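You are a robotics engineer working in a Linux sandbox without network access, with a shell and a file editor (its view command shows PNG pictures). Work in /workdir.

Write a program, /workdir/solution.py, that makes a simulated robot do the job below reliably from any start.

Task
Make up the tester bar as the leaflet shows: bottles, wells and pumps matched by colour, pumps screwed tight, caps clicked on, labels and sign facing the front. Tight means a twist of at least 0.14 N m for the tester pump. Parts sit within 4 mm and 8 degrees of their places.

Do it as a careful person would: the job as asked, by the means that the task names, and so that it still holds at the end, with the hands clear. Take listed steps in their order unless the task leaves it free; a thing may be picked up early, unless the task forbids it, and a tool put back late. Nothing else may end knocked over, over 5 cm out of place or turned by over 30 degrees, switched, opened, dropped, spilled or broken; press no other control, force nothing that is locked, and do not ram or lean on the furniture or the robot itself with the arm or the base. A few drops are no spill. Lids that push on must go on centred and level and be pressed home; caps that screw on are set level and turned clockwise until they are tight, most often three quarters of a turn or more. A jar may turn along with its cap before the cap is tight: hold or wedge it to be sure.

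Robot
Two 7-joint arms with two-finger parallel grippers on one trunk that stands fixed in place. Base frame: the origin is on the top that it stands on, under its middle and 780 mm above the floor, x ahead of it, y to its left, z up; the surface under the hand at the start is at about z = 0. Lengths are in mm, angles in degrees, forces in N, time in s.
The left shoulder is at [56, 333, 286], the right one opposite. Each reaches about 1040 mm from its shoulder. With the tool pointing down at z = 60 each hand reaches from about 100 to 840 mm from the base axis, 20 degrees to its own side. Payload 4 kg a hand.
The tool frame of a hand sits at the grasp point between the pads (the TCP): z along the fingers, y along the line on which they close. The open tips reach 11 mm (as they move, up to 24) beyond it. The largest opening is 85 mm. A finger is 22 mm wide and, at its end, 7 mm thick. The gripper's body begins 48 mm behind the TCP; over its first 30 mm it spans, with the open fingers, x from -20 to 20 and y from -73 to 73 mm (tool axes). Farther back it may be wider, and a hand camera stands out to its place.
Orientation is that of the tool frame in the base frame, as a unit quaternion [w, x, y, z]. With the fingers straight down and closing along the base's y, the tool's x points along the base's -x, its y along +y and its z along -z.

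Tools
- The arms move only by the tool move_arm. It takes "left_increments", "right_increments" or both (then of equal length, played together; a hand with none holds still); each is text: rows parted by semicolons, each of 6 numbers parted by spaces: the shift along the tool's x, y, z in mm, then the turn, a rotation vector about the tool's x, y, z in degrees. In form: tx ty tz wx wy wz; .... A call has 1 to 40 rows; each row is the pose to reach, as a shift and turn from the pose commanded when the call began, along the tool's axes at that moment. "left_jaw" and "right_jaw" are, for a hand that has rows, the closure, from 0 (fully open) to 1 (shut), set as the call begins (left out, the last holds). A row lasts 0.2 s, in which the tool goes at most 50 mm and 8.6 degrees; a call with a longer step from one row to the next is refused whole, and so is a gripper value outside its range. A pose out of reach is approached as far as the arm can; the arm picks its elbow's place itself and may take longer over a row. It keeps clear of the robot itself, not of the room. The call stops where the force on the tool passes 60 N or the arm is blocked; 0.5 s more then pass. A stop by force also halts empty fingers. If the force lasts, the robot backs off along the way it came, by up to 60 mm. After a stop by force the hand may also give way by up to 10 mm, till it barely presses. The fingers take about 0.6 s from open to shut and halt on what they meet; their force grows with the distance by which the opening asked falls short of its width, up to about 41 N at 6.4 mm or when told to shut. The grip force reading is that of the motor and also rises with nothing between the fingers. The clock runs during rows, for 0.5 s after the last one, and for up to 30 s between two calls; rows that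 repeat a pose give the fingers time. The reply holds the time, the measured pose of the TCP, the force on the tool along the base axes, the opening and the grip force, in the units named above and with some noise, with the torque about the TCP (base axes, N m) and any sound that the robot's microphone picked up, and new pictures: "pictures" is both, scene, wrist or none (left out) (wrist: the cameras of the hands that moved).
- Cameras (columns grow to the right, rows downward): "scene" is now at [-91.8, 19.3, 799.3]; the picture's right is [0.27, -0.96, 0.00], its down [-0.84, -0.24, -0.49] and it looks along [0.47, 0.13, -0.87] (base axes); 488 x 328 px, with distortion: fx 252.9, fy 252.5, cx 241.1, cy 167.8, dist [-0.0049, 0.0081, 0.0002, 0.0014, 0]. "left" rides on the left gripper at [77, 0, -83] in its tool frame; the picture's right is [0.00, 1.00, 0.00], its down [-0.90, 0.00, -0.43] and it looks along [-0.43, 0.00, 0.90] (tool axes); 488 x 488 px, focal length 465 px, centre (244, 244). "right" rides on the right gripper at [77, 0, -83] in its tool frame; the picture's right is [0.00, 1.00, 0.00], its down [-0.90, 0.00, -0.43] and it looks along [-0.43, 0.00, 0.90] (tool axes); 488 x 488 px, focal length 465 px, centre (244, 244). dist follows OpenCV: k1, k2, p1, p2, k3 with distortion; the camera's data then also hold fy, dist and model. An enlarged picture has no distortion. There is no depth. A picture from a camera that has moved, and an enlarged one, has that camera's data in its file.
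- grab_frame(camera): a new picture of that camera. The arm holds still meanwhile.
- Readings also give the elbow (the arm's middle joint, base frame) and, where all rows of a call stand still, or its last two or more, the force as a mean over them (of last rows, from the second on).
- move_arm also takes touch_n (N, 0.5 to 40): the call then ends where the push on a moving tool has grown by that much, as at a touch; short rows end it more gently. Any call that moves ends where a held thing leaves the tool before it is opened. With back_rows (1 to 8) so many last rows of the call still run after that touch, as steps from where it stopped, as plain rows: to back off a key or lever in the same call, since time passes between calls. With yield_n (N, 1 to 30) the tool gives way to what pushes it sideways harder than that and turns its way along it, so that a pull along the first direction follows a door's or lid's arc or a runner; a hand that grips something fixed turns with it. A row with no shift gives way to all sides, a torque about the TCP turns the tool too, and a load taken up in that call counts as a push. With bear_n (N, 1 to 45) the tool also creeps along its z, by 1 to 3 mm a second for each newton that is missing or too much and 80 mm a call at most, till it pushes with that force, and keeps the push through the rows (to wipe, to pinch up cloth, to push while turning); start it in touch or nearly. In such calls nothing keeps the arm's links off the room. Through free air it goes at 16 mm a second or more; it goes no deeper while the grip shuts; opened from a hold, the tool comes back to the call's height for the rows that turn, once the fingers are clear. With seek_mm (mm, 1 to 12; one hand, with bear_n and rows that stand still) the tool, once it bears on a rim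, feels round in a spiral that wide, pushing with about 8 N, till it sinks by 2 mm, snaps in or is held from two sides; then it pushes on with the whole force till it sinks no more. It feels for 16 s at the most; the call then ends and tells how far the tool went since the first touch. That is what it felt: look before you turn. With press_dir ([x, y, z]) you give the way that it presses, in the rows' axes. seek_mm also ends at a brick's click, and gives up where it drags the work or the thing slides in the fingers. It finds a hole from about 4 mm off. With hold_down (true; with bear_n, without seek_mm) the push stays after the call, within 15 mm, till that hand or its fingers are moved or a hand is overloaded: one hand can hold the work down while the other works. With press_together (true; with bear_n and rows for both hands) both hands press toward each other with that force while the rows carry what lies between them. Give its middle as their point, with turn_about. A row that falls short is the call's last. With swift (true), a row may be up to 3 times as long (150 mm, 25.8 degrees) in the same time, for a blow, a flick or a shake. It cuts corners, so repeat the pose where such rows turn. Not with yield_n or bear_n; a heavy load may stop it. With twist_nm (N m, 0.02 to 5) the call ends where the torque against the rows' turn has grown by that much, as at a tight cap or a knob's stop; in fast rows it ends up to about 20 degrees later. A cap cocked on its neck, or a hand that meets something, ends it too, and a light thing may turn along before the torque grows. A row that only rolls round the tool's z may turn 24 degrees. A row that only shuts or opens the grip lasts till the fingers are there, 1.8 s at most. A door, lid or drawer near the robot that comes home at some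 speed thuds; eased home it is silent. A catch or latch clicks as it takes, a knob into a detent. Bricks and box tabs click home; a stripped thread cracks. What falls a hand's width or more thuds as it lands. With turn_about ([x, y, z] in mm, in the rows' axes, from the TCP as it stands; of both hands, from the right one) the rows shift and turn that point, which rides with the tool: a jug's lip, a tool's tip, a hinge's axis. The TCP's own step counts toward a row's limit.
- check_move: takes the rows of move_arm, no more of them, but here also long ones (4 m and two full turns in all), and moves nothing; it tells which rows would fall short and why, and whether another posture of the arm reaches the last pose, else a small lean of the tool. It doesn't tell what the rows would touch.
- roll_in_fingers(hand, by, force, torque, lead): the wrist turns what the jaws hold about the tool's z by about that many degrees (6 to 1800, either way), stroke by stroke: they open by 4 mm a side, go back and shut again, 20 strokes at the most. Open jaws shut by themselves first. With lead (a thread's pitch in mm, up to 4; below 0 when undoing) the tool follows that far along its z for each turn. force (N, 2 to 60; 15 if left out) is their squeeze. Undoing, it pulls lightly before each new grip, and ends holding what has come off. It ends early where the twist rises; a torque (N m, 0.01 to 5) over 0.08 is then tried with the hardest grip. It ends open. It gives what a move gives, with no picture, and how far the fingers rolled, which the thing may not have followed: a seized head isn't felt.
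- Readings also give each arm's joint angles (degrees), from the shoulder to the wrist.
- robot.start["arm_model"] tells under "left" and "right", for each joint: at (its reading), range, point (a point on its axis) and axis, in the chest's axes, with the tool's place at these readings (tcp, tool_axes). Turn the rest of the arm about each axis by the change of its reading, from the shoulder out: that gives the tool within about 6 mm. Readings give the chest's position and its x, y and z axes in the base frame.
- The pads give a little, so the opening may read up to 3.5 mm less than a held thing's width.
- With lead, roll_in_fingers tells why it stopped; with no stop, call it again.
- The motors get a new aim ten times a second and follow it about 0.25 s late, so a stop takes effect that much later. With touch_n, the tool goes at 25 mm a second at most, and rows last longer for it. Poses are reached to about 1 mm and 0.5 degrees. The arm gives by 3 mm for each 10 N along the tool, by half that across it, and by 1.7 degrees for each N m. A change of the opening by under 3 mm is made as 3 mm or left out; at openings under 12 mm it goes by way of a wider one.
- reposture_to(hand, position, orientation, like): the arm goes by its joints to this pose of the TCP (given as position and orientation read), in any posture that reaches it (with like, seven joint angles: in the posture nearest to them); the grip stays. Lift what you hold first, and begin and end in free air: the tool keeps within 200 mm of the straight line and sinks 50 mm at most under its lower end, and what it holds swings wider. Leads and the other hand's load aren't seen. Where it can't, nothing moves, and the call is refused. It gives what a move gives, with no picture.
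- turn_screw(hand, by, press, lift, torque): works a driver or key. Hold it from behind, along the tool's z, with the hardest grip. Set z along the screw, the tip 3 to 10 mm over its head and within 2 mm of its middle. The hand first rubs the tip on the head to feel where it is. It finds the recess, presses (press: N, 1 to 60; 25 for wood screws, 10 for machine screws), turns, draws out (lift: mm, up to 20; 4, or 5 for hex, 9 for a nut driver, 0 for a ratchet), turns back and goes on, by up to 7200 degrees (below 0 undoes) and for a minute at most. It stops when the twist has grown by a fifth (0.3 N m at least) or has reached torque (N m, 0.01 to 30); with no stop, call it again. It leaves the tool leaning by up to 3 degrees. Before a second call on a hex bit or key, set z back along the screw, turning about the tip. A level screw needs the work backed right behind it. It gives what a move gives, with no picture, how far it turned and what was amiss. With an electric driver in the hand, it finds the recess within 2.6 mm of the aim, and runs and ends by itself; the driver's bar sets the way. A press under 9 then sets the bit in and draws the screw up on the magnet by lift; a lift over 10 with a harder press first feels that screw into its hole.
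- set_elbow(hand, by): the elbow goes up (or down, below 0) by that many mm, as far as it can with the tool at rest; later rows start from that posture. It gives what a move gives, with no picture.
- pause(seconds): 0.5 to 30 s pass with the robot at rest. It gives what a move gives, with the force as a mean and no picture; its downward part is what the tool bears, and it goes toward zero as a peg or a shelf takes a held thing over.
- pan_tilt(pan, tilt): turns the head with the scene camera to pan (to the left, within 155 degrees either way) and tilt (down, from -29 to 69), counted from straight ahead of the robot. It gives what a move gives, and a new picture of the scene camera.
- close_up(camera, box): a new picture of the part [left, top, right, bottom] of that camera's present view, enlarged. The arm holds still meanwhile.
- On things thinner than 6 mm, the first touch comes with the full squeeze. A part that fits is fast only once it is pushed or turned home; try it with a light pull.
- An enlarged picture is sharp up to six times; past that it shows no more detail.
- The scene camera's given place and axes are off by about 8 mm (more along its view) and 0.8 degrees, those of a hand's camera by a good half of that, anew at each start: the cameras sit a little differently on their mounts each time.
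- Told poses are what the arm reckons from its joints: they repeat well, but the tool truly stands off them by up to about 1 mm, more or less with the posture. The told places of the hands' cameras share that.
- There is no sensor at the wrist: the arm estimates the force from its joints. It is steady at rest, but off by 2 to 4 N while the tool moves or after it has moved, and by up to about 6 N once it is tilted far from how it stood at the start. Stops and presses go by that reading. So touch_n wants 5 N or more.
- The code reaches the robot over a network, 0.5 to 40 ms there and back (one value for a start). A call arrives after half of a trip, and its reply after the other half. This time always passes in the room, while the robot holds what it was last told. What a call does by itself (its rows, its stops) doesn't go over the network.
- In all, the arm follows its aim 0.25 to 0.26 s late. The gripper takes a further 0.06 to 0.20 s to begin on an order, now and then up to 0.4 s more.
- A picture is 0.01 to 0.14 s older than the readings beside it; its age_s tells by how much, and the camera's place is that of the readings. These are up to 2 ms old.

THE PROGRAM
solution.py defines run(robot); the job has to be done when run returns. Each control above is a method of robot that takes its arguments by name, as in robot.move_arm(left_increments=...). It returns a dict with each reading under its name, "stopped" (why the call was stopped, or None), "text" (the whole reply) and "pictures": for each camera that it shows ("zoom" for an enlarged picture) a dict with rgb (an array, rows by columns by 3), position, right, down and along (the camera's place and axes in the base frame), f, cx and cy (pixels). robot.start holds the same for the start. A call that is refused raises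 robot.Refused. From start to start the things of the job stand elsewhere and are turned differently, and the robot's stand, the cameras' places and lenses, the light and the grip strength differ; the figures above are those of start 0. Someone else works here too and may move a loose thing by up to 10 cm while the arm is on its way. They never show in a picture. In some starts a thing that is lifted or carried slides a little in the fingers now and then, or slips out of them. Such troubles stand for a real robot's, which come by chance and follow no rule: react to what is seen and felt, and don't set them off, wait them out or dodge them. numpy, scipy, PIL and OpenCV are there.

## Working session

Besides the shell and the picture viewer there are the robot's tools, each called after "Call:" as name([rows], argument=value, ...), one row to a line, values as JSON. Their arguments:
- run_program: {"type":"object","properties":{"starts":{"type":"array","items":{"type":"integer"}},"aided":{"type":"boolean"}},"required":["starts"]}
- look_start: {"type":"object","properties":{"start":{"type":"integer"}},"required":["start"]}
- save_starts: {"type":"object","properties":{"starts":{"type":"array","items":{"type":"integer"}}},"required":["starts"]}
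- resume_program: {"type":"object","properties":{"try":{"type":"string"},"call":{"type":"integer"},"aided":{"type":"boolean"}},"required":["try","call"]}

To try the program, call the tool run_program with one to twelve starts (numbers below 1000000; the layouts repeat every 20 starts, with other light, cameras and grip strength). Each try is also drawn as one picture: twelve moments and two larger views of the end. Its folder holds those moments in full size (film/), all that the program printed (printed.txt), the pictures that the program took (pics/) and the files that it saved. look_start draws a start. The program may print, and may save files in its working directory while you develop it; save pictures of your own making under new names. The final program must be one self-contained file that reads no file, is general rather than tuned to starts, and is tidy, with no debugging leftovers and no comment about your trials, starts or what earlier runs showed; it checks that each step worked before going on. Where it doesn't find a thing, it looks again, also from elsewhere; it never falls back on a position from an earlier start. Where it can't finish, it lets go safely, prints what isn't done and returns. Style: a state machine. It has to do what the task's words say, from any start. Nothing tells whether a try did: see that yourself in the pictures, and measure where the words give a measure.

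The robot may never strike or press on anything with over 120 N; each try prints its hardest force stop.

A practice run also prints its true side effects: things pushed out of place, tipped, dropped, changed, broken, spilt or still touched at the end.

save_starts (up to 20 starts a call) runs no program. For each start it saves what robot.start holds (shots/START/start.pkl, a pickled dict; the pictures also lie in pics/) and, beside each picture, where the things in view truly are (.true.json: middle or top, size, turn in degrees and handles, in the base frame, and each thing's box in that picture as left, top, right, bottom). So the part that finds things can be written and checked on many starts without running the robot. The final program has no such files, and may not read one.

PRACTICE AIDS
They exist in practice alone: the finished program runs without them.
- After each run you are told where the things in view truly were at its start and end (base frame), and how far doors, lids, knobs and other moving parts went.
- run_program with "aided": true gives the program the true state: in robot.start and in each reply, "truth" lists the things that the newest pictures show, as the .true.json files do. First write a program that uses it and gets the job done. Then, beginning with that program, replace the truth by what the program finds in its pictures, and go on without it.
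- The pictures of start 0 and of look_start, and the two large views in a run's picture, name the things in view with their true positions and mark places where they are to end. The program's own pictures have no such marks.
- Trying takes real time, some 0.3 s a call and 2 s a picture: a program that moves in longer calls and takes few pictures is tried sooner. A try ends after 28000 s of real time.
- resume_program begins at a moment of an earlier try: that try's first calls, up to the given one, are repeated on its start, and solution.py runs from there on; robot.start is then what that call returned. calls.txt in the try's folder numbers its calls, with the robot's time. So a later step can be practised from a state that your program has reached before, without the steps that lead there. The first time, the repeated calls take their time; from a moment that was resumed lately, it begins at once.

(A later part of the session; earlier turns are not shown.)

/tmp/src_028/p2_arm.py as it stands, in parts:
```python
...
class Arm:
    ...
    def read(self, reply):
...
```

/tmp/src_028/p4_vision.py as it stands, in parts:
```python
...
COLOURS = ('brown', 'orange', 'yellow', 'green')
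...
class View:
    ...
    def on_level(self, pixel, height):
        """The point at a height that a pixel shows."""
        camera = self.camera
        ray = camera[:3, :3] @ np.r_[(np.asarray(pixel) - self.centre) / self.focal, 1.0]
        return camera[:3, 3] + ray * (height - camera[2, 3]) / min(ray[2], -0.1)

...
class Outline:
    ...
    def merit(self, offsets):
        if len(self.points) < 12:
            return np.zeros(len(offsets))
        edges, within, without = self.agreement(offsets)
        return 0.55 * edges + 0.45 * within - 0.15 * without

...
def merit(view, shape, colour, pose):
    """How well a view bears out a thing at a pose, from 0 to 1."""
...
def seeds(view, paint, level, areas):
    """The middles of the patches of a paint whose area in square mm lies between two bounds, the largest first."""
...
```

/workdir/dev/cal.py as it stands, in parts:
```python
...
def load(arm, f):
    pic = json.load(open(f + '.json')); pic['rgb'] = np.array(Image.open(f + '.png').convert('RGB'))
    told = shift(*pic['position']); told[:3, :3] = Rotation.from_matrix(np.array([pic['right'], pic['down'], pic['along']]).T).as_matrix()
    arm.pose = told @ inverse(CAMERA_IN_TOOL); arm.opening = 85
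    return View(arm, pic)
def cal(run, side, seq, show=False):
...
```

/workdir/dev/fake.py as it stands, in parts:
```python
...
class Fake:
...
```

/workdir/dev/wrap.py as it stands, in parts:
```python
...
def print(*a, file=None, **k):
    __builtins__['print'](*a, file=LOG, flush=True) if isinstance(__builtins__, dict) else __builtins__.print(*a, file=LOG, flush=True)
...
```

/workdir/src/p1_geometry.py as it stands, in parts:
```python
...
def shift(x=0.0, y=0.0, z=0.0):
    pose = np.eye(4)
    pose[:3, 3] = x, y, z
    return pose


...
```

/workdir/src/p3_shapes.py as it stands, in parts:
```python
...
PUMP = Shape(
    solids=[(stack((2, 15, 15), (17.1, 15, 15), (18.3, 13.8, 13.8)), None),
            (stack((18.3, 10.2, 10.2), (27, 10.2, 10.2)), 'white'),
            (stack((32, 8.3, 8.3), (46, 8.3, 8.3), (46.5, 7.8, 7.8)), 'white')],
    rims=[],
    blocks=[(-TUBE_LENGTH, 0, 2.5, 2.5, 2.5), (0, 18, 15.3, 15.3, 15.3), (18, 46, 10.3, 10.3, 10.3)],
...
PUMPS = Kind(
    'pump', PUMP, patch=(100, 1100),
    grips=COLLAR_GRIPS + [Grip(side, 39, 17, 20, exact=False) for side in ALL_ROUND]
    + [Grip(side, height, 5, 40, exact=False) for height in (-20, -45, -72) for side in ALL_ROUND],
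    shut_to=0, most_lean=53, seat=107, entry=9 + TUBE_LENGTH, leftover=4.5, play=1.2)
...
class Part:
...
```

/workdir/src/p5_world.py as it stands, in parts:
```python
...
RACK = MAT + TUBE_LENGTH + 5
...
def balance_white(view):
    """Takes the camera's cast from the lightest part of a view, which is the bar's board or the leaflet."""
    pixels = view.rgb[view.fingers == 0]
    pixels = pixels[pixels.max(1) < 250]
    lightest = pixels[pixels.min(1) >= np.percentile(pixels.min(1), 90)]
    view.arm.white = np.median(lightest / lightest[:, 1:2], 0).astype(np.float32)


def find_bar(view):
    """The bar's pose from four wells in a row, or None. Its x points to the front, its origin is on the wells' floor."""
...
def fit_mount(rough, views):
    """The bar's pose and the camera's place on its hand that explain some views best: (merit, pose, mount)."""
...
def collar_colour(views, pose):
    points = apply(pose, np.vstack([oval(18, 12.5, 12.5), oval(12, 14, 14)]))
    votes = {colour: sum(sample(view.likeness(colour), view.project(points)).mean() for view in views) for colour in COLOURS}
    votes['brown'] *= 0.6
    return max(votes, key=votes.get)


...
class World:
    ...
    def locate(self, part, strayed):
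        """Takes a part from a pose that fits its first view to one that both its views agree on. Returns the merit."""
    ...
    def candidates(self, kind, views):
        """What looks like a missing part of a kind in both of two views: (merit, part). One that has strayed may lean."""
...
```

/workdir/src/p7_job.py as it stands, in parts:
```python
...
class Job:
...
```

```bash
cd /workdir && cat src/p5_world.py | sed -n 130,339p; head -8 runs/032_start40/log.txt | cut -c1-600; tail -32 runs/032_start40/log.txt | head -8 | cut -c1-300
```

```text
        self.arms = arms
        self.bar = self.leaflet = self.rack = self.colours = None
        self.parts = [Part(kind, colour) for kind in (BOTTLES, PUMPS) for colour in COLOURS]
        self.parts += [Part(CAPS, 'blue') for _ in range(4)] + [Part(SIGNS, 'red')]
        self.holes, self.fixtures, self.clutter = [], [], []

    def known(self, without=None):
        return [part for part in self.parts if part.pose is not None and part is not without]

    def blocks(self, without=None, floor=MAT, hollow=True):
        """What is in the way; the room under the rack is free only if that is taken as `hollow`."""
        blocks = [block(np.eye(4), -100, floor, 3000, 3000)] + self.fixtures
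        blocks += [block(shift(-55), 0, 200, 55, 55, 55), block(shift(-90), 0, 900, 55, 55, 55)]
        for arm in self.arms:
            blocks += [block(shift(*arm.shoulder[:2]), 0, 250, 56, 56, 56), block(shift(*arm.shoulder[:2]), 250, 700, 63, 63, 63)]
        if self.bar is None:
            return blocks + [block(np.eye(4), 0, 275, 3000, 3000)]
        shelf, wall = (self.bar @ shift(-behind - 200, 0, -WELL_FLOOR) for behind in (SHELF_BEHIND, WALL_BEHIND))
        blocks += [block(shelf, 0, 280, 200, 1500), block(wall, 0, 1500, 200, 1500)]
        for shape, _, place in BAR_PIECES:
            blocks += shape.blocks_at(self.bar @ place)
        easel, width = (self.bar @ shift(-55, 0, -WELL_FLOOR), 330) if self.leaflet is None else (self.leaflet, 213)
        blocks += [block(easel @ LEAFLET_LEAN @ shift(-12), 0, 307, 14, width), block(easel @ shift(-165), 0, 266, 30, width),
                   block(easel @ shift(-115), 0, 60, 75, width)]
        if self.rack is None or not hollow:
            blocks += [block(shift(*hole), 0, RACK, 38, 38) for hole in self.holes]
        else:
            blocks += RACK_PLATE.blocks_at(self.rack)
            blocks += [block(self.rack @ shift(y=side * (RACK_HALF - 3)), -RACK, 0, RACK_HALF + 1, 4) for side in (-1, 1)]
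        for part in self.known(without):
            blocks += part.shape.blocks_at(part.pose)
        return blocks

    def note_hole(self, place):
        """The rack is a plate on two side walls; four pumps hang in it in a square. Its x points to the front."""
        self.holes.append(place)
        if len(self.holes) == 4:
            middle, front = np.mean(self.holes, 0), heading(self.bar[:2, 0])
            turns = [(heading(hole - middle) - front) % 90 - 45 for hole in self.holes]
            self.rack = shift(*middle, RACK) @ turn(z=front + np.mean(turns))

    def by_rack(self, point, reach=0.0):
        """Whether a point lies under the rack's plate, or within some reach of that."""
        if self.rack is None:
            return False
        x, y, z = apply(inverse(self.rack), point)
        return z < -30 and max(abs(x), abs(y)) < RACK_HALF + reach

    def before_shelf(self, point):
        return apply(inverse(self.bar), point)[0] > -SHELF_BEHIND

    def margins(self):
        """Room for what isn't known: beyond the kit's ends, and where parts were lost from sight, most of all bottles."""
        ends = [] if self.bar is None else [self.bar @ shift(0, along, -WELL_FLOOR) for along in (-720, 870)]
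        blocks = [block(end, 0, 100, 600, 300) for end in ends]
        for part in self.parts:
            if part.pose is None and part.former is not None:
                blocks += ([block(shift(*part.middle[:2]), 0, MAT + BOTTLE_HEIGHT, 130, 130, 130)] if part.kind is BOTTLES
                           else part.shape.blocks_at(part.former))
        return blocks

    def lane(self, start, goal, ahead):
        """Corners for a load's way between two points that runs `ahead` of the wells and keeps off the leaflet."""
        legs, sides = [], []
        for depth, along, _ in apply(inverse(self.bar), [start, goal]):
            sides.append(int(np.sign(along) * (abs(along) > 195)))
            legs.append([(-20, 230 * sides[-1])] * bool(sides[-1] and depth < -20) + [(ahead, np.clip(along, -190, 190))])
        return [apply(self.bar, [*corner, 0])[:2] for corner in legs[0] + legs[1][::-1] if sides[0] != sides[1]]

    def locate_leaflet(self, views):
        """Seeks the leaflet behind the bar. Until it is found, a wide space there counts as taken."""
        def evidence(pose):
            outlines = [Outline(view, LEAFLET, None, pose, spacing=8.0) for view in views]
            return sum(len(outline.points) * np.dot([1, 1, -1], outline.agreement(np.zeros((1, 2))))[0]
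                       for outline in outlines if len(outline.points))

        pose = self.bar @ shift(-70, 0, -WELL_FLOOR)
        pose = max((pose @ shift(x) @ turn(z=yaw) for x in range(-60, 36, 3) for yaw in range(-8, 9)), key=evidence)
        pose = max((pose @ shift(y=y) for y in range(-130, 130, 2)), key=evidence)
        pose = fit([(LEAFLET, None, np.eye(4))], pose, (pose, (5, 5, 0, 0, 0, 2)), views, 4.0)
        if np.mean(sorted(merit(view, LEAFLET, None, pose) for view in views)[-3:]) > PLAUSIBLE:
            self.leaflet = pose

    def note_clutter(self, view):
        """Coloured things that are no parts are kept clear of, where there is a choice."""
        self.hide_known(view)
        mask = cv2.morphologyEx(((view.likeness('tinted') > 0.5) & (view.hidden == 0)).astype(np.uint8),
                                cv2.MORPH_OPEN, np.ones((15, 15)))
        for contour in cv2.findContours(mask, cv2.RETR_EXTERNAL, cv2.CHAIN_APPROX_SIMPLE)[0]:
            corners = np.array([view.on_level(pixel, 45)[:2] for pixel in contour[:, 0]], np.float32)
            middle, size, angle = cv2.minAreaRect(corners)
            if size[0] * size[1] > 700:
                self.clutter.append(block(shift(*middle) @ turn(z=angle), 0, 80, size[0] / 2, size[1] / 2))

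    def hide_known(self, view, leaflet=True):
        things = [(part.shape, part.pose) for part in self.known()]
        view.cover(things + [(LEAFLET, self.leaflet)] * (leaflet and self.leaflet is not None))

    def hide_nearer(self, view, point, without=()):
        """Leaves out of a view what stands between the camera and a point."""
        eye = view.camera[:3, 3]
        things = [(part.shape, part.pose) for part in self.known() if part not in without
                  and np.linalg.norm(part.middle - eye) < np.linalg.norm(point - eye) + 15]
        view.cover(things + [(RACK_PLATE, self.rack)] * self.by_rack(point, 60))

    def in_sight(self, part, view):
        """Whether enough of a part's outline is in a view to judge it."""
        self.hide_nearer(view, part.middle, [part])
        if not view.shows(view.project(part.middle[None]), 30)[0]:
            return False
        shown = len(Outline(view, part.shape, part.paint, part.pose).points)
        view.hidden = np.zeros_like(view.hidden)
        whole = len(Outline(view, part.shape, part.paint, part.pose).points)
        self.hide_nearer(view, part.middle, [part])
        return shown > 0.6 * whole

    def refine(self, part, height_slack):
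        """Fits a part to the views that show it; one that is near the mat, the table or the rack rests on it."""
        free = fit(part.pieces, part.pose, resting_slack(part.shape, part.pose, 2, height_slack), part.views, 1.8)
        foot = free[2, 3] if slant(free) < 5 else lowest(part.shape, free)
        ray = apply(free, part.shape.middle) - part.views[-1].camera[:3, 3]
        options = []
        for level, bonus in ((MAT, 0.3 * on_mat(part.views[-1], part.shape, free)), (0.0, 0.03), (RACK, 0.0)):
            if abs(level - foot) < 12:
                pose = shift(*ray * (level - foot) / ray[2]) @ free
                pose = fit(part.pieces, pose, resting_slack(part.shape, pose, 3, 0), part.views, 1.8)
                options.append((bonus + np.mean([merit(view, part.shape, part.paint, pose) for view in part.views]), pose))
        part.pose = max(options, key=lambda option: option[0], default=(0, free))[1]

    def allow_lean(self, part, nudges=((0, 0, 0),)):
        """Lets a part lean on something, where its views bear that out better than resting level."""
        middle, leaning = shift(*part.shape.middle), []
        for nudge in nudges:
            pose = part.pose @ middle @ turn(*nudge) @ inverse(middle)
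            for reach, search in ((4.0, 8.0), (2.0, 0.0)):
                pose = fit(part.pieces, pose, (pose @ middle, (6, 6, 6, 8, 8, 0 if part.shape.round else 12)), part.views, reach, search)
            leaning.append(pose)
        best = max(leaning, key=lambda pose: support(part, pose))
        distance, angle = difference(part.pose @ middle, best @ middle)
        if support(part, best) > support(part, part.pose) + 0.03 and (distance > 4 or angle > 8):
            part.pose = best

    def confirm(self, part, view):
        """Whether a view shows a loose part about where it was; its pose is then brought up to date."""
        self.hide_nearer(view, part.middle, [part])
        pose = max((fit(part.pieces, part.pose, resting_slack(part.shape, part.pose, 4, 0), [view], 2.0, search)
                    for search in (6.0, 0.0)), key=lambda guess: merit(view, part.shape, part.paint, guess))
        pose = pose @ turn(z=-as_step(inverse(part.pose) @ pose)[5] * part.shape.round)
        distance, angle = difference(pose, part.pose)
        if merit(view, part.shape, part.paint, pose) < (FAINT if distance < 1.5 else PLAUSIBLE):
            return False
        earlier = [old for old in part.views if old.arm is view.arm and distance < 2.5 and angle < 8]
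        part.pose, part.views = pose, earlier[-2:] + [view]
        if part.former is None:
            self.refine(part, 1.5 if earlier else 0)
        return True

    def locate(self, part, strayed):
        """Takes a part from a pose that fits its first view to one that both its views agree on. Returns the merit."""
        view, other = part.views
        ray = part.middle - view.camera[:3, 3]
        slid = [shift(*ray * rise / ray[2]) @ part.pose for rise in np.arange(-24, 40, 2.0)]
        part.pose = max(slid, key=lambda pose: Outline(other, part.shape, part.paint, pose).merit(np.zeros((1, 2)))[0])
        self.refine(part, 5)
        if strayed:
            self.allow_lean(part)
        merits = [merit(each, part.shape, part.paint, part.pose) for each in part.views]
        possible = self.before_shelf(part.middle) and lowest(part.shape, part.pose) > -6
        return np.mean(merits) if possible and min(merits) > PLAUSIBLE else 0.0

    def candidates(self, kind, views):
        """What looks like a missing part of a kind in both of two views: (merit, part). One that has strayed may lean."""
        missing = [part for part in self.parts if part.kind is kind and part.pose is None]
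        strayed = any(part.former is not None for part in missing)
        first_bar, second_bar = (FAINT, PLAUSIBLE) if strayed else (PLAUSIBLE, SURE)
        paints = ['white'] * (kind is PUMPS) + sorted({part.colour for part in missing})
        shape, level, found = kind.shape, 90 if kind in (PUMPS, CAPS) else 35, []
        rests = [raised(rest, height) for rest in shape.rests for height in [MAT, WELL_FLOOR + kind.seat] + [RACK] * shape.round]
        rests += [shift(z=50) @ turn(y=tilt) @ turn(z=roll) @ shift(*-shape.middle) for tilt, roll in shape.leans * strayed]
        for view, other in (views, views[::-1]):
            self.hide_known(view, leaflet=not strayed)
            starts = [(paint, pixel) for paint in paints for pixel in seeds(view, paint, level, kind.patch)[:8]
                      if self.before_shelf(view.on_level(pixel, level + 60))]
            view.hidden, other.hidden = view.fingers, other.fingers
            for colour, pixel in starts:
                for rough, pose in matches(view, shape, Part(kind, colour).paint, pixel, rests)[:5 if strayed else 1]:
                    part = Part(kind, colour, pose, views=[view, other])
                    known = any(np.linalg.norm(part.middle - twin.middle) < 12 and (best > CERTAIN or not strayed) for best, twin in found)
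                    if rough > first_bar and not known and (quality := self.locate(part, strayed)) > second_bar:
                        part.colour, part.views = collar_colour(views, part.pose) if kind is PUMPS else colour, list(views)
                        found.append((quality, part))
        return found

    def identify(self, pairs):
        """Gives the missing parts the poses at which pairs of views show them."""
        for kind in STEPS:
            if all(part.pose is not None for part in self.parts if part.kind is kind):
                continue
            found = [entry for views in pairs for entry in self.candidates(kind, views)]
            for _, seen in sorted(found, key=lambda entry: -entry[0]):
                missing = [part for part in self.parts if part.pose is None and (part.kind, part.colour) == (kind, seen.colour)]
                if missing and all(np.linalg.norm(part.middle - seen.middle) > 15 for part in self.known()):
                    part = missing[0]
                    poses = [seen.pose] + [seen.pose @ flip for flip in kind.flips if part.former is not None]
                    part.pose = min(poses, key=lambda pose: difference(pose, seen.pose if part.former is None else part.former)[1])
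                    part.views = seen.views
                    if kind is PUMPS and slant(seen.pose) < 5 and abs(seen.pose[2, 3] - RACK) < 12 and part.former is None:
                        self.note_hole(seen.pose[:2, 3])
                    if kind is SIGNS and slant(seen.pose) < 5 and part.former is None:  # its holder
                        self.fixtures.append(block(seen.pose, 0, 12, 7.5, 52))
#4 t=5 cpu=0 SURVEY 
  right mount [-0.7  1.4  3.9  0.   0.4  0.1] bar [260.  270.2  22.1] -179.9
  left mount [ 0.9 -5.2  3.4  0.   0.3  0.1] bar [259.7 270.2  24.4] 179.8
  ['brown', 'orange', 'yellow', 'green'] leaflet [421.9 239.5   0.4] clutter [([257.0, -313.0], [30.0, 17.0]), ([356.0, -270.0], [13.0, 17.0]), ([419.0, -206.0], [81.0, 78.0])]
  brown bottle [335.1 614.9  66. ] | orange bottle [413.  609.7  66. ] | yellow bottle [339.6 524.8  66. ] | green bottle [414.9 521.5  66. ] | brown pump None | orange pump None | yellow pump None | green pump [ 370.4 -241.1  121. ] | blue cap [ 218.2 -240.8   25. ] | blue cap [ 281.7 -241.1   25. ] | blue cap [ 281.8 -169.3   25. ] | blue cap [ 218.2 -169.1   25. ] | red sign [244.4 575.4  29. ]
   label_evidence -1.00
   label_evidence 1.00
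   label_evidence 1.00
  #272 way 170
  #277 grip [ 0.  0. -0. -0.  0.  0.] m 0.36>0.32 open 30.8 TRUE [-0.6  0.2 -0.2] tilt 0
  #277 target [-0.5 -0.3] m 0.85
  #284 poke bottle [0. 0.] gap -0.4 lat [ 1.1 -0.2] F [2.1 0.5 1.1] touch
  #289 check brown bottle m 0.65 d 0.3 a 1.7
bottle of the brown well: done
Traceback (most recent call last):
  File "solution.py", line 2280, in run
```

```bash
cd /workdir && sed -i 's/        return z < -30 and max(abs(x), abs(y)) < RACK_HALF + reach/        return bool(z < -30 and max(abs(x), abs(y)) < RACK_HALF + reach)/' src/p5_world.py; for r in runs/02[78]_* runs/032_*; do echo -n "$r: "; sed -n 5p $r/log.txt | grep -o "[a-z]* [a-z]* None" | tr '\n' ','; echo; done; ls runs/032_start40/pics | head -30 | tr '\n' ' '; cat dev/sheet.py; sed -n 1,128p src/p5_world.py
```

```text
runs/027_start32: 
runs/027_start35: 
runs/027_start36: 
runs/027_start37: 
runs/027_start38: 
runs/027_start48: 
runs/028_start22: 
runs/028_start23: 
runs/028_start25: 
runs/028_start26: 
runs/028_start40: orange pump None,yellow pump None,green pump None,
runs/028_start56: 
runs/028_start68: 
runs/028_start74: 
runs/032_start25: 
runs/032_start40: brown pump None,orange pump None,yellow pump None,
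runs/032_start56: 
runs/032_start68: 
runs/032_start74: 
000_left.json 000_left.png 000_right.json 000_right.png 000_scene.json 000_scene.png 015_right.json 015_right.png 020_right.json 020_right.png 026_right.json 026_right.png 033_right.json 033_right.png 038_right.json 038_right.png 045_right.json 045_right.png 050_right.json 050_right.png 062_left.json 062_left.png 069_left.json 069_left.png 075_left.json 075_left.png 083_left.json 083_left.png 088_left.json 088_left.png import sys, glob, re
from PIL import Image, ImageDraw
# sheet.py RUN from to [cols] : pictures by their order in pics/
run, a, b = sys.argv[1], int(sys.argv[2]), int(sys.argv[3]); cols = int(sys.argv[4]) if len(sys.argv) > 4 else 3
fs = sorted((int(f.split('/')[-1].split('_')[0]), f) for f in glob.glob('/workdir/runs/%s/pics/*.png' % run))
fs = [(n, f) for n, f in fs if a <= n <= b]
S = 488 if cols <= 3 else 360
im = Image.new('RGB', (cols * S, ((len(fs) + cols - 1) // cols) * S))
for i, (n, f) in enumerate(fs):
    p = Image.open(f).convert('RGB').resize((S, S)); ImageDraw.Draw(p).text((4, 4), f.split('/')[-1], fill=(255, 0, 255)); im.paste(p, (i % cols * S, i // cols * S))
im.save('/tmp/sheet.png'); print([n for n, f in fs])


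# ---------------------------------------------------------------- what is where

MAT = 8.0
WELL_FLOOR = MAT + BAR_HEIGHT - WELL_DEPTH
RACK = MAT + TUBE_LENGTH + 5
SHELF_BEHIND, WALL_BEHIND = 270.0, 400.0
CERTAIN, SURE, PLAUSIBLE, FAINT = 0.7, 0.56, 0.45, 0.35
# log(red / green) and log(green / blue) of the wells, in the order of COLOURS
WELL_CHROMA = np.array([[0.14, 0.3], [0.56, 0.5], [0.24, 0.8], [-0.6, 0.6]])
BOTTLE_FACE = np.mgrid[15.5:16, -10:10:9j, 46:88:22j][:, 0].transpose(1, 2, 0)
SIGN_FACE = np.mgrid[2:3, -60:60:40j, 15:33:9j].reshape(3, -1).T


def well_place(index):
    return shift(y=(index - 1.5) * WELL_PITCH)


WELL_PIECES = [(WELL, 'tinted', well_place(index)) for index in range(4)]
BAR_PIECES = [(BOARD, 'white', shift(BOARD_AHEAD)), (SLOT, 'white', shift(SLOT_AHEAD))] + WELL_PIECES


def balance_white(view):
    """Takes the camera's cast from the lightest part of a view, which is the bar's board or the leaflet."""
    pixels = view.rgb[view.fingers == 0]
    pixels = pixels[pixels.max(1) < 250]
    lightest = pixels[pixels.min(1) >= np.percentile(pixels.min(1), 90)]
    view.arm.white = np.median(lightest / lightest[:, 1:2], 0).astype(np.float32)


def find_bar(view):
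    """The bar's pose from four wells in a row, or None. Its x points to the front, its origin is on the wells' floor."""
    wells = [pose[:3, 3] for pixel in seeds(view, 'tinted', WELL_FLOOR + WELL_DEPTH, (200, 3500))[:20]
             for quality, pose in matches(view, WELL, 'tinted', pixel, [shift(z=WELL_FLOOR)]) if quality > 0.3]
    best = (20.0, None)
    for left, right in itertools.permutations(wells, 2):
        misfit = abs(np.linalg.norm(left - right) - 3 * WELL_PITCH) / 2
        misfit += sum(min(np.linalg.norm(left + (right - left) * share - well) for well in wells) for share in (1 / 3, 2 / 3))
        if left[1] > right[1] and misfit < best[0]:
            best = misfit, shift(*(left + right) / 2) @ turn(z=heading(left - right) + 90)
    return best[1]


def fit_mount(rough, views):
    """The bar's pose and the camera's place on its hand that explain some views best: (merit, pose, mount)."""
    arm, fits = views[0].arm, []
    for depth in (0, -10, 10, -20, 20):
        bar, arm.mount = rough, as_step(shift(z=depth))
        for search in (16, 5, 5, 0):
            bar = shift(*bar[:2, 3], WELL_FLOOR) @ turn(z=heading(bar[:2, 0]))
            bar = fit(WELL_PIECES, bar, (bar, (10, 10, 1, 0, 0, 3)), views, 1.5, search, calibrate=True)
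        fits.append((np.mean([merit(view, WELL, 'tinted', bar @ well_place(3)) for view in views]), bar, arm.mount))
        if fits[-1][0] > CERTAIN:
            break
    return max(fits, key=lambda entry: entry[0])


def well_colours(view, bar):
    rim = oval(WELL_DEPTH, 19.5, 27.5, OVAL)
    chroma = np.array([np.median(sample(view.chroma(), view.project(apply(bar @ well_place(index), rim))), 0)
                       for index in range(4)])
    order = min(itertools.permutations(range(4)), key=lambda order: ((chroma - WELL_CHROMA[list(order)]) ** 2).sum())
    return [COLOURS[index] for index in order]


def collar_colour(views, pose):
    points = apply(pose, np.vstack([oval(18, 12.5, 12.5), oval(12, 14, 14)]))
    votes = {colour: sum(sample(view.likeness(colour), view.project(points)).mean() for view in views) for colour in COLOURS}
    votes['brown'] *= 0.6
    return max(votes, key=votes.get)


def label_evidence(view, pose):
    """From -1 for a plain face to 1 for a labelled one, on the front of a bottle at a pose: a label shows sharp bands."""
    columns = [pixels for pixels in view.project(apply(pose, BOTTLE_FACE)) if view.shows(pixels).all()]
    if len(columns) < 3:
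        return 0.0
    logs = np.log(sample(view.rgb, np.array(columns)) + 12)
    bands = np.median(logs[:, 4:-4] - (logs[:, 8:] + logs[:, :-8]) / 2, 0)
    return float(np.clip(np.log2(np.linalg.norm(bands, axis=1).max() / 0.25 + 1e-6), -1, 1))


def print_evidence(view, pose):
    """From -1 for a plain red face to 1 for a printed one, on the front of the sign at a pose."""
    pixels = view.project(apply(pose, SIGN_FACE))
    pixels = pixels[view.shows(pixels)]
    if len(pixels) < 0.4 * len(SIGN_FACE):
        return 0.0
    return 1 - 2 * float(sample(view.likeness('red'), pixels).mean())


def reads_upright(view, pose):
    """Whether the sign's large red letters lie on the left of its face, as they do when it is the right way up."""
    left, right = sample(view.likeness('red'), view.project(apply(pose, SIGN_FACE))).reshape(2, -1).mean(1)
    return left > right


def hollow_evidence(view, pose):
    """From -1 for a closed end to 1 for an open one, at the foot of a cap at a pose: a wall's end shows as a ring."""
    rings = np.array([view.project(apply(pose, oval(0, radius, radius))) for radius in np.arange(9.0, 12.1, 0.25)])
    light = np.log(sample(view.rgb[..., 1], rings) + 8)
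    steps = (light[4:] - light[:-4]).max(0)
    return float(np.clip(np.median(steps) / 0.07 - 1, -1, 1))


def on_mat(view, shape, pose):
    """Whether a view shows the blue-grey mat around a thing."""
    covered = view.hidden
    view.cover([(shape, pose)])
    pixels = view.project(apply(shift(*apply(pose, shape.middle)[:2]), stack(*((MAT, size, size) for size in (20, 30, 40)))))
    shown, view.hidden = view.shows(pixels), covered
    red, blue = sample(view.chroma(), pixels).T
    return (shown & (abs(red + 0.12) < 0.1) & (abs(blue) < 0.15)).sum() > 0.3 * shown.sum()


def support(part, pose):
    """How well the best three of a part's views bear out a pose."""
    return np.mean(sorted(merit(view, part.shape, part.paint, pose) for view in part.views)[-3:])


def lowest(shape, pose):
    return min(apply(pose, corners)[:, 2].min() for corners, _ in shape.solids)


class World:
    """What is known of the bar, the parts and the things around them."""
```

```bash
cd /workdir && python dev/sheet.py 032_start40 15 50 4; cat dev/cal.py | head -30; cat dev/fake.py | head -40
```

```text
[15, 20, 26, 33, 38, 45, 50]
exec(open('/workdir/dev/fake.py').read())
from PIL import Image
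def load(arm, f):
    pic = json.load(open(f + '.json')); pic['rgb'] = np.array(Image.open(f + '.png').convert('RGB'))
    told = shift(*pic['position']); told[:3, :3] = Rotation.from_matrix(np.array([pic['right'], pic['down'], pic['along']]).T).as_matrix()
    arm.pose = told @ inverse(CAMERA_IN_TOOL); arm.opening = 85
    return View(arm, pic)
def cal(run, side, seq, show=False):
    job = Job(Fake(0)); arm = job.arms[side == 'left']
    fs = [f[:-4] for f in sorted(glob.glob('/workdir/runs/%s/pics/*_%s.png' % (run, side)))][1:6]
    views = [load(arm, f) for f in fs]
    balance_white(views[0]); bar = find_bar(views[0])
    if bar is None: return 'no bar'
    for search in seq:
        bar = shift(*bar[:2, 3], WELL_FLOOR) @ turn(z=heading(bar[:2, 0]))
        bar = fit(WELL_PIECES, bar, (bar, (10, 10, 1, 0, 0, 3)), views, 1.5, search, calibrate=True)
        if show: print('   ', search, arm.mount, bar[:3, 3], [round(merit(view, WELL, 'tinted', bar @ well_place(3)), 2) for view in views])
    return arm.mount, bar[:3, 3], [round(merit(view, WELL, 'tinted', bar @ well_place(3)), 2) for view in views]
if __name__ == '__main__':
    print(cal('027_start36', 'left', (16, 5, 5, 0), True))
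    print(cal('027_start36', 'left', (16, 16, 5, 5, 0), True))
    print(cal('027_start36', 'left', (22, 10, 5, 5, 0), True))
import sys, glob, pickle, json, time
import numpy as np
np.set_printoptions(suppress=True, precision=1, linewidth=200)
src = ''.join(open(f).read() for f in sorted(glob.glob('/workdir/src/p*.py')))
exec(compile(src, 'sol', 'exec'))
class Fake:
    class Refused(Exception): pass
    def __init__(s, n): s.start = pickle.load(open('/workdir/shots/%d/start.pkl' % n, 'rb'))
def made(n, dx=0, dy=0, upto=3):
    job = Job(Fake(n)); w = job.world
    w.bar = shift(260 + dx, 270 + dy, 24) @ turn(z=180); w.colours = list(COLOURS)
    w.leaflet = shift(420 - 97 + dx, 255 + dy, 0) @ turn(z=180)
    for k, kind in enumerate(STEPS[:upto]):
        for i in range(4):
            p = w.parts[4 * k + i]; p.pose = w.bar @ well_place(i) @ shift(z=[0, 102, 119][k]); p.loose = False
            job.tasks[4 * k + i].part = p; job.tasks[4 * k + i].done = True
    return job
```

View /tmp/sheet.png

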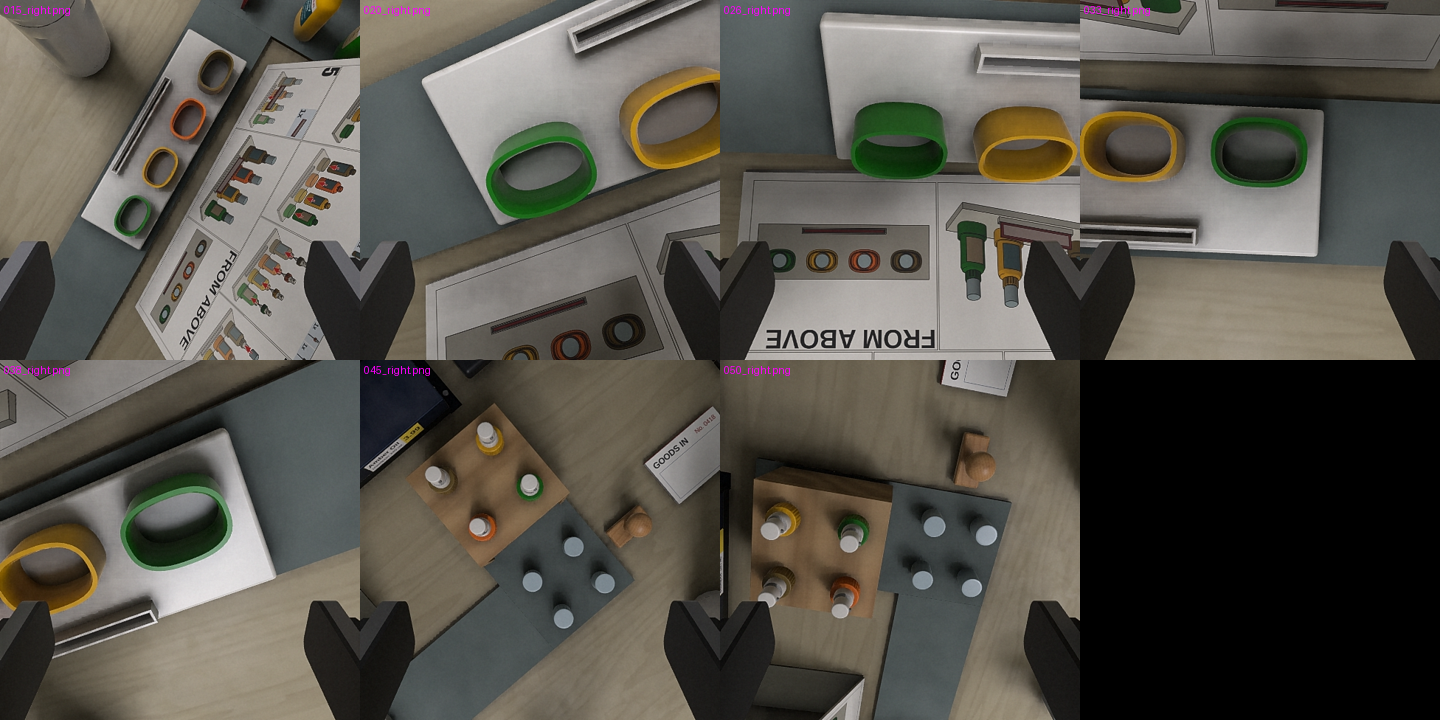

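```bash
cd /workdir && cat src/p4_vision.py
```

```text
# ---------------------------------------------------------------- seeing

# Each paint as ranges of log(red / green) and log(green / blue), with the softness of their ends.
PAINTS = {
    'brown': ((0.09, 0.33), (0.21, 0.80), 0.05),
    'orange': ((0.40, 2.0), (0.24, 4.0), 0.10),
    'yellow': ((0.16, 0.38), (0.72, 4.0), 0.08),
    'green': ((-4.0, -0.25), (0.14, 4.0), 0.10),
    'red': ((0.35, 4.0), (-0.4, 0.2), 0.10),
    'blue': ((-0.17, -0.045), (-0.14, 0.01), 0.04),
    'white': ((-0.05, 0.06), (-0.06, 0.07), 0.05),
}
COLOURS = ('brown', 'orange', 'yellow', 'green')
MOUNT_SPREAD = np.array([4.5, 4.5, 7.0, 0.45, 0.45, 0.45])
VIEW_SPREAD = [0.25, 0.25, 0.4]


def sample(image, pixels):
    """The image's values at pixel places of any shape."""
    grid = np.asarray(pixels - 0.5, np.float32).reshape(len(pixels), -1, 2)
    values = cv2.remap(image, grid, None, cv2.INTER_LINEAR, borderMode=cv2.BORDER_REPLICATE)
    return values.reshape(pixels.shape[:-1] + image.shape[2:])


def convex_outline(pixels):
    return cv2.convexHull(pixels.astype(np.float32), returnPoints=False)[:, 0]


def inside(polygon, pixels, margin):
    """Which pixels lie within `margin` of a convex polygon."""
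    sides = np.roll(polygon, -1, 0) - polygon
    outward = sides[:, ::-1] * [1, -1] / (np.linalg.norm(sides, axis=1)[:, None] + 1e-9)
    return (pixels @ outward.T - (polygon * outward).sum(1)).max(1) < margin


class View:
    """A picture of a hand's camera, with the place that it was taken from."""

    def __init__(self, arm, picture):
        self.arm, self.tool = arm, arm.pose
        self.told = shift(*picture['position'])
        axes = np.array([picture['right'], picture['down'], picture['along']], float).T
        self.told[:3, :3] = Rotation.from_matrix(axes).as_matrix()
        self.focal, self.centre = picture['f'], np.array([picture['cx'], picture['cy']])
        self.rgb = cv2.GaussianBlur(np.asarray(picture['rgb'], np.float32), (0, 0), 0.8)
        self.fingers = np.zeros(self.rgb.shape[:2], np.uint8)
        balls = hand_balls(arm.opening)
        balls = balls[balls[:, 2] > -60]
        centres = apply(self.tool, balls[:, :3])
        for centre, pixel, radius in zip(centres, self.project(centres), balls[:, 3]):
            cv2.circle(self.fingers, tuple(int(v) for v in pixel), int((radius + 2.5) * self.scale(centre)), 1, -1)
        self.hidden, self.maps = self.fingers, {}

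    @property
    def camera(self):
        return self.told @ from_step(self.arm.mount)

    def project(self, points, camera=None):
        local = apply(inverse(self.camera if camera is None else camera), points)
        return local[..., :2] / np.maximum(local[..., 2:], 5.0) * self.focal + self.centre

    def scale(self, point):
        """Pixels to a millimetre at a point."""
        return self.focal / max(apply(inverse(self.camera), point)[2], 5.0)

    def on_level(self, pixel, height):
        """The point at a height that a pixel shows."""
        camera = self.camera
        ray = camera[:3, :3] @ np.r_[(np.asarray(pixel) - self.centre) / self.focal, 1.0]
        return camera[:3, 3] + ray * (height - camera[2, 3]) / min(ray[2], -0.1)

    def shows(self, pixels, border=4):
        """Which pixels lie in the picture and aren't covered."""
        size = np.array(self.hidden.shape[::-1])
        column, row = np.clip(pixels, 0, size - 1).astype(int).T
        return ((pixels > border) & (pixels < size - border)).all(-1) & (self.hidden[row, column] == 0)

    def cover(self, things):
        """Leaves out what the fingers and some things (shape, pose) cover."""
        self.hidden = self.fingers.copy()
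        for shape, pose in things:
            for corners, _ in shape.solids:
                pixels = np.clip(self.project(apply(pose, corners)), -3000, 3000)
                polygon = pixels[convex_outline(pixels)].astype(np.int32)
                cv2.fillConvexPoly(self.hidden, polygon, 1)
                cv2.polylines(self.hidden, [polygon], True, 1, 5)

    def chroma(self):
        """log(red / green) and log(green / blue) of each pixel, with the camera's cast taken out."""
        logs = np.log(self.rgb / self.arm.white + 12.0)
        return logs[..., :2] - logs[..., 1:]

    def likeness(self, paint):
        """How much each pixel looks like a paint, from 0 to 1; 'tinted' is any colour of the wells."""
        key = (paint, tuple(self.arm.white))
        if key not in self.maps:
            self.maps[key] = (np.minimum(sum(self.likeness(colour) for colour in COLOURS), 1) if paint == 'tinted'
                              else self.paint_map(paint))
        return self.maps[key]

    def paint_map(self, paint):
        *ranges, softness = PAINTS[paint]
        low, high = np.array(ranges, np.float32).T
        chroma, light = self.chroma(), self.rgb[..., 1] + 1
        likeness = np.clip(np.minimum(chroma - low, high - chroma) / softness + 0.5, 0, 1).prod(2)
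        if paint == 'white':
            likeness *= np.clip(3 * light / np.median(light) - 1.5, 0, 1)
        if paint == 'blue':  # the mat has nearly the caps' hue: they are lighter and a little bluer
            mat = (likeness > 0.5) & (self.fingers == 0)
            hue, level = -0.02, 0.65 * np.median(light)
            if mat.mean() > 0.12:
                hue, level = np.percentile(chroma[mat, 1], 60), np.percentile(light[mat], 55)
            bluer = np.clip((hue - cv2.blur(chroma[..., 1], (5, 5))) / 0.04, -1, 1.3)
            likeness *= np.clip(1.5 * (bluer + np.log(light / level) / 0.4) - 0.8, 0, 1)
        return likeness.astype(np.float32)

    def edge_field(self):
        """The direction of the edges as a vector of twice their angle, of length near 1 where they are clear."""
        if 'edges' not in self.maps:
            logs = np.log(self.rgb + 25.0)
            across, down = cv2.Sobel(logs, -1, 1, 0) / 8, cv2.Sobel(logs, -1, 0, 1) / 8
            xx, yy, xy = (cv2.GaussianBlur((a * b).sum(2), (0, 0), 1.0)
                          for a, b in ((across, across), (down, down), (across, down)))
            self.maps['edges'] = np.dstack([xx - yy, 2 * xy]) / (xx + yy + 0.035 ** 2)[..., None]
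        return self.maps['edges']


class Outline:
    """The edges that a thing shows in a view: points in its frame, their pixels, normals and paints."""

    def __init__(self, view, shape, colour, pose, spacing=4.0):
        self.view = view
        camera = inverse(pose) @ view.camera
        eye = camera[2, 3]
        loops = []
        for corners, paint in shape.solids:
            pixels = view.project(corners, camera)
            order = convex_outline(pixels)
            loops.append((corners[order], pixels[order], paint or colour, 1.0))
        bodies = [(corners[:, 2].mean(), pixels, paint) for corners, pixels, paint, _ in loops]
        for corners, paint, hole, facing in shape.rims:
            if (eye - corners[0, 2]) * facing > 10:
                pixels = view.project(corners, camera)
                order = convex_outline(pixels)
                loops.append((corners[order], pixels[order], paint or colour, -1.0 if hole else 1.0))
        points, normals, paints = [np.zeros((0, 3))], [np.zeros((0, 2))], []
        for index, (corners, pixels, paint, sense) in enumerate(loops):
            sides = np.roll(pixels, -1, 0) - pixels
            lengths = np.linalg.norm(sides, axis=1) + 1e-9
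            ends = np.cumsum(lengths)
            count = int(np.clip(ends[-1] / spacing, 8, 160))
            along = (np.arange(count) + 0.5) * ends[-1] / count
            side = np.searchsorted(ends, along)
            share = (1 - (ends[side] - along) / lengths[side])[:, None]
            places = pixels[side] + sides[side] * share
            keep = view.shows(places)
            for other, (level, polygon, other_paint) in enumerate(bodies if index < len(bodies) else []):
                if other != index and (other_paint == paint or abs(level - eye) < abs(bodies[index][0] - eye)):
                    keep &= ~inside(polygon, places, 0.5)
            points.append((corners[side] + (np.roll(corners, -1, 0) - corners)[side] * share)[keep])
            normals.append((sides[side, ::-1] * [sense, -sense] / lengths[side, None])[keep])
            paints += [paint] * int(keep.sum())
        self.points, self.normals, self.paints = np.vstack(points), np.vstack(normals), np.array(paints)
        self.pixels = view.project(self.points, camera)
        self.scale = view.scale(apply(pose, shape.middle))

    def painted(self, places):
        """The likeness to each point's own paint at pixel places, one row to a point."""
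        result = np.zeros(places.shape[:-1], np.float32)
        for paint in set(self.paints):
            chosen = self.paints == paint
            result[chosen] = sample(self.view.likeness(paint), places[chosen])
        return result

    def agreement(self, offsets):
        """For each offset in pixels: how well the edges are there, the paint within them, and the paint without."""
        places = self.pixels[:, None] + offsets
        step = self.normals[:, None] * max(1.3, 1.2 * self.scale)
        across, down = self.normals.T
        doubled = np.c_[across ** 2 - down ** 2, 2 * across * down]
        edges = (sample(self.view.edge_field(), places) * doubled[:, None]).sum(2).mean(0)
        return edges, self.painted(places - step).mean(0), self.painted(places + 2 * step).mean(0)

    def merit(self, offsets):
        if len(self.points) < 12:
            return np.zeros(len(offsets))
        edges, within, without = self.agreement(offsets)
        return 0.55 * edges + 0.45 * within - 0.15 * without

    def find_edges(self, reach):
        """Where the picture's edges lie along the normals, within `reach` pixels, and how clear each is."""
        step = max(0.5, reach / 24)
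        offsets = np.arange(-math.ceil(reach / step) - 2, math.ceil(reach / step) + 3) * step
        places = self.pixels[:, None] + self.normals[:, None] * offsets[:, None]
        tangents = self.normals[:, None, ::-1] * [1, -1]
        profile = sum(sample(self.view.rgb, places + tangents * k) for k in (-1.2, 0, 1.2)) / 3
        slope = np.linalg.norm(profile[:, 2:] - profile[:, :-2], axis=2) / (2 * step)
        places, offsets, side = places[:, 1:-1], offsets[1:-1], self.normals[:, None] * 2.0
        fitting = np.clip(0.6 + self.painted(places - side) - 0.7 * self.painted(places + side), 0.15, None)
        peaks = (slope[:, 1:-1] >= slope[:, :-2]) & (slope[:, 1:-1] >= slope[:, 2:])
        worth = (np.sqrt(slope) * fitting * np.exp(-0.5 * (offsets / reach) ** 2))[:, 1:-1] * peaks
        rows, best = np.arange(len(slope)), worth.argmax(1) + 1
        before, peak, after = (slope[rows, best + k] for k in (-1, 0, 1))
        found = offsets[best] + step * np.clip(0.5 * (before - after) / np.minimum(before - 2 * peak + after, -1e-6), -1, 1)
        return self.pixels + self.normals * found[:, None], peaks.any(1) * np.clip((peak - 1.5) / 4, 0, 1)


def offset_grid(span, count):
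    steps = np.linspace(-span, span, count)
    return np.stack(np.meshgrid(steps, steps), -1).reshape(-1, 2)


def sightings(pieces, pose, views, reach, search):
    """The edges near the outlines of pieces: (view's index, outline, points, edges, clearness, reach in pixels)."""
    seen = []
    for index, view in enumerate(views):
        outlines = [(Outline(view, shape, colour, pose @ place), place) for shape, colour, place in pieces]
        outlines = [(outline, place) for outline, place in outlines if len(outline.points) > 3]
        offset = np.zeros(2)
        if search and outlines:
            offsets = offset_grid(search * outlines[0][0].scale, 1 + 2 * round(search * 1.3))
            offset = offsets[sum(outline.merit(offsets) * len(outline.points) for outline, _ in outlines).argmax()]
        for outline, place in outlines:
            outline.pixels += offset
            pixels = max(1.6, reach * outline.scale)
            seen.append((index, outline, apply(place, outline.points), *outline.find_edges(pixels), pixels))
    return seen


def fit(pieces, pose, slack, views, reach=2.5, search=0.0, calibrate=False):
    """Moves a pose until the outlines of its pieces (shape, colour, place) lie on the edges in the views.

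    `slack` tells how far the pose may be off along and about the axes of a frame: (frame, six spreads).
    The outlines are first slid to their best place within `search` mm; edges are then sought within `reach` mm.
    With `calibrate`, the place of the views' camera on its hand is corrected too.
    Each view may be a little off by itself, and its edges a little wide or narrow.
    """
    frame, spreads = slack
    local = inverse(frame) @ pose
    spreads = np.maximum(np.r_[spreads, MOUNT_SPREAD * calibrate, VIEW_SPREAD * len(views)], 1e-4)
    free = np.flatnonzero(spreads[:12] > 1e-3)
    state = np.zeros(len(spreads))
    state[6:12] = views[0].arm.mount * calibrate

    def misses_at(values, view, outline, points, edges):
        camera = view.told @ from_step(values[6:12]) if calibrate else view.camera
        pixels = view.project(apply(frame @ from_step(values[:6]) @ local, points), camera)
        return ((pixels - edges) * outline.normals).sum(1)

    for stage, share in enumerate((1.0, 1.0, 0.6, 0.4, 0.25)):
        seen = sightings(pieces, pose, views, reach * share, search if stage == 0 else 0)
        for step in range(4):
            normal, pull = np.diag(spreads ** -2.0), state * spreads ** -2.0
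            for index, outline, points, edges, weights, pixels in seen:
                given, own = (views[index], outline, points, edges), slice(12 + 3 * index, 15 + 3 * index)
                misses = misses_at(state, *given)
                slopes = np.zeros((len(points), len(state)))
                for k in free:
                    slopes[:, k] = (misses_at(state[:12] + 0.01 * np.eye(12)[k], *given) - misses) / 0.01
                slopes[:, own] = np.c_[outline.normals * (outline.scale + 1.0), np.ones(len(points))]
                misses += slopes[:, own] @ state[own]
                if stage or step:
                    weights = weights / (1 + (misses / max(0.6, 0.35 * pixels)) ** 2) ** 1.5
                normal += slopes.T @ (slopes * weights[:, None])
                pull += slopes.T @ (misses * weights)
            state -= np.linalg.solve(normal, pull)
        pose = frame @ from_step(state[:6]) @ local
        if calibrate:
            views[0].arm.mount = state[6:12].copy()
    return pose


def resting_slack(shape, pose, across, height):
    """The slack of a thing that rests on a level top."""
    yaw = 0.0 if shape.round and slant(pose) < 5 else 15.0
    return shift(*apply(pose, shape.middle)), (across, across, height, 0, 0, yaw)


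def merit(view, shape, colour, pose):
    """How well a view bears out a thing at a pose, from 0 to 1."""
    outline = Outline(view, shape, colour, pose, spacing=3.0)
    if len(outline.points) < 12:
        return 0.0
    edges, clearness = outline.find_edges(max(3.0, 1.5 * outline.scale))
    misses = ((edges - outline.pixels) * outline.normals).sum(1) / (0.45 + 0.2 * outline.scale)
    close = np.mean(np.sqrt(clearness) * np.exp(-0.5 * misses ** 2))
    return float(math.sqrt(close * max(outline.merit(np.zeros((1, 2)))[0], 0)))


def seeds(view, paint, level, areas):
    """The middles of the patches of a paint whose area in square mm lies between two bounds, the largest first."""
    mask = ((view.likeness(paint) > 0.5) & (view.hidden == 0)).astype(np.uint8)
    mask = cv2.morphologyEx(cv2.morphologyEx(mask, cv2.MORPH_CLOSE, np.ones((3, 3))), cv2.MORPH_OPEN, np.ones((2, 2)))
    _, _, boxes, middles = cv2.connectedComponentsWithStats(mask)
    found = []
    for area, middle in zip(boxes[1:, cv2.CC_STAT_AREA], middles[1:] + 0.5):
        area /= view.scale(view.on_level(middle, level)) ** 2
        if areas[0] < area < areas[1]:
            found.append((area, middle))
    return [middle for _, middle in sorted(found, key=lambda item: -item[0])]


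def matches(view, shape, colour, pixel, rests):
    """Those of some poses that, moved and turned about the vertical, explain the picture near a pixel: (merit, pose)."""
    guesses = []
    for rest in rests:
        upright, level = slant(rest) < 1, abs(rest[2, 0]) > 0.99
        span = 1 if shape.round and upright else 180 if upright or level and shape in (CAP, SIGN) else 360
        middle = apply(rest, shape.middle)
        spot = view.on_level(pixel, middle[2])
        offsets = offset_grid(22 * view.scale(spot), 23)
        best = (0.0, None)
        for yaw in np.arange(0, span, shape.yaw_step):
            stance = turn(z=yaw) @ shift(*-middle) @ rest
            merits = Outline(view, shape, colour, shift(*spot) @ stance, spacing=6.0).merit(offsets)
            if merits.max() > best[0]:
                best = merits.max(), shift(*view.on_level(pixel + offsets[merits.argmax()], spot[2])) @ stance
        guesses.append(best)
    guesses.sort(key=lambda guess: -guess[0])
    results = []
    for rough, pose in guesses[:3 + len(rests) // 8]:
        if rough > max(0.25, 0.75 * guesses[0][0]):
            pose = fit([(shape, colour, np.eye(4))], pose, resting_slack(shape, pose, 5, 0), [view], 3.0)
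            results.append((merit(view, shape, colour, pose), pose))
    return sorted(results, key=lambda result: -result[0])
```

```bash
cd /workdir && cat > dev/sv.py <<'E'
exec(open('/workdir/dev/cal.py').read().split("if __name__")[0])
def survey_views(run, side):
    job = Job(Fake(0)); arm = job.arms[side == 'left']
    fs = [f[:-4] for f in sorted(glob.glob('/workdir/runs/%s/pics/*_%s.png' % (run, side)), key=lambda f: int(f.split('/')[-1].split('_')[0]))][1:8]
    views = [load(arm, f) for f in fs[:5]]
    balance_white(views[0]); bar = find_bar(views[0])
    q, bar, arm.mount = fit_mount(bar, views)
    job.world.bar = bar
    return job, [load(arm, f) for f in fs[5:]]
E
cat > /tmp/s1.py <<'E'
exec(open('/workdir/dev/sv.py').read())
job, views = survey_views('032_start40', 'right')
w = job.world
np.set_printoptions(precision=2)
for v in views:
    print('view')
    for paint in ['white'] + list(COLOURS):
        print(paint, [v.on_level(p, 120)[:2].round().tolist() for p in seeds(v, paint, 90, PUMPS.patch)[:8]])
for x, y in ((440, -171), (370, -171), (440, -241), (370, -241)):
    pose = shift(x, y, RACK)
    part = Part(PUMPS, 'green', pose, views=list(views))
    print(x, y, [round(merit(v, PUMP, 'tinted', pose), 2) for v in views], round(w.locate(part, False), 2), part.pose[:3, 3], [round(merit(v, PUMP, 'tinted', part.pose), 2) for v in views], collar_colour(views, part.pose))
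for q, p in w.candidates(PUMPS, views): print(round(q, 2), p, p.middle)
E
python /tmp/s1.py
```

```text
view
white [[496.0, -142.0], [442.0, -170.0], [443.0, -242.0], [371.0, -242.0], [371.0, -170.0], [145.0, -311.0]]
brown [[494.0, -183.0]]
orange [[365.0, -175.0]]
yellow [[430.0, -238.0]]
green [[365.0, -238.0]]
view
white [[442.0, -236.0], [369.0, -236.0], [369.0, -161.0], [436.0, -168.0], [492.0, -179.0]]
brown []
orange [[368.0, -186.0]]
yellow [[431.0, -251.0]]
green [[368.0, -251.0]]
440 -171 [0.75, 0.38] 0.0 [ 439.35 -174.     98.  ] [0.37, 0.72] brown
370 -171 [0.58, 0.4] 0.0 [ 370.2  -173.61   98.  ] [0.37, 0.77] orange
440 -241 [0.73, 0.41] 0.54 [ 439.94 -241.8    98.  ] [0.51, 0.57] yellow
370 -241 [0.63, 0.47] 0.51 [ 370.4  -241.84   98.  ] [0.53, 0.5] green
0.59 green pump [ 370.42 -241.08  121.  ]
```

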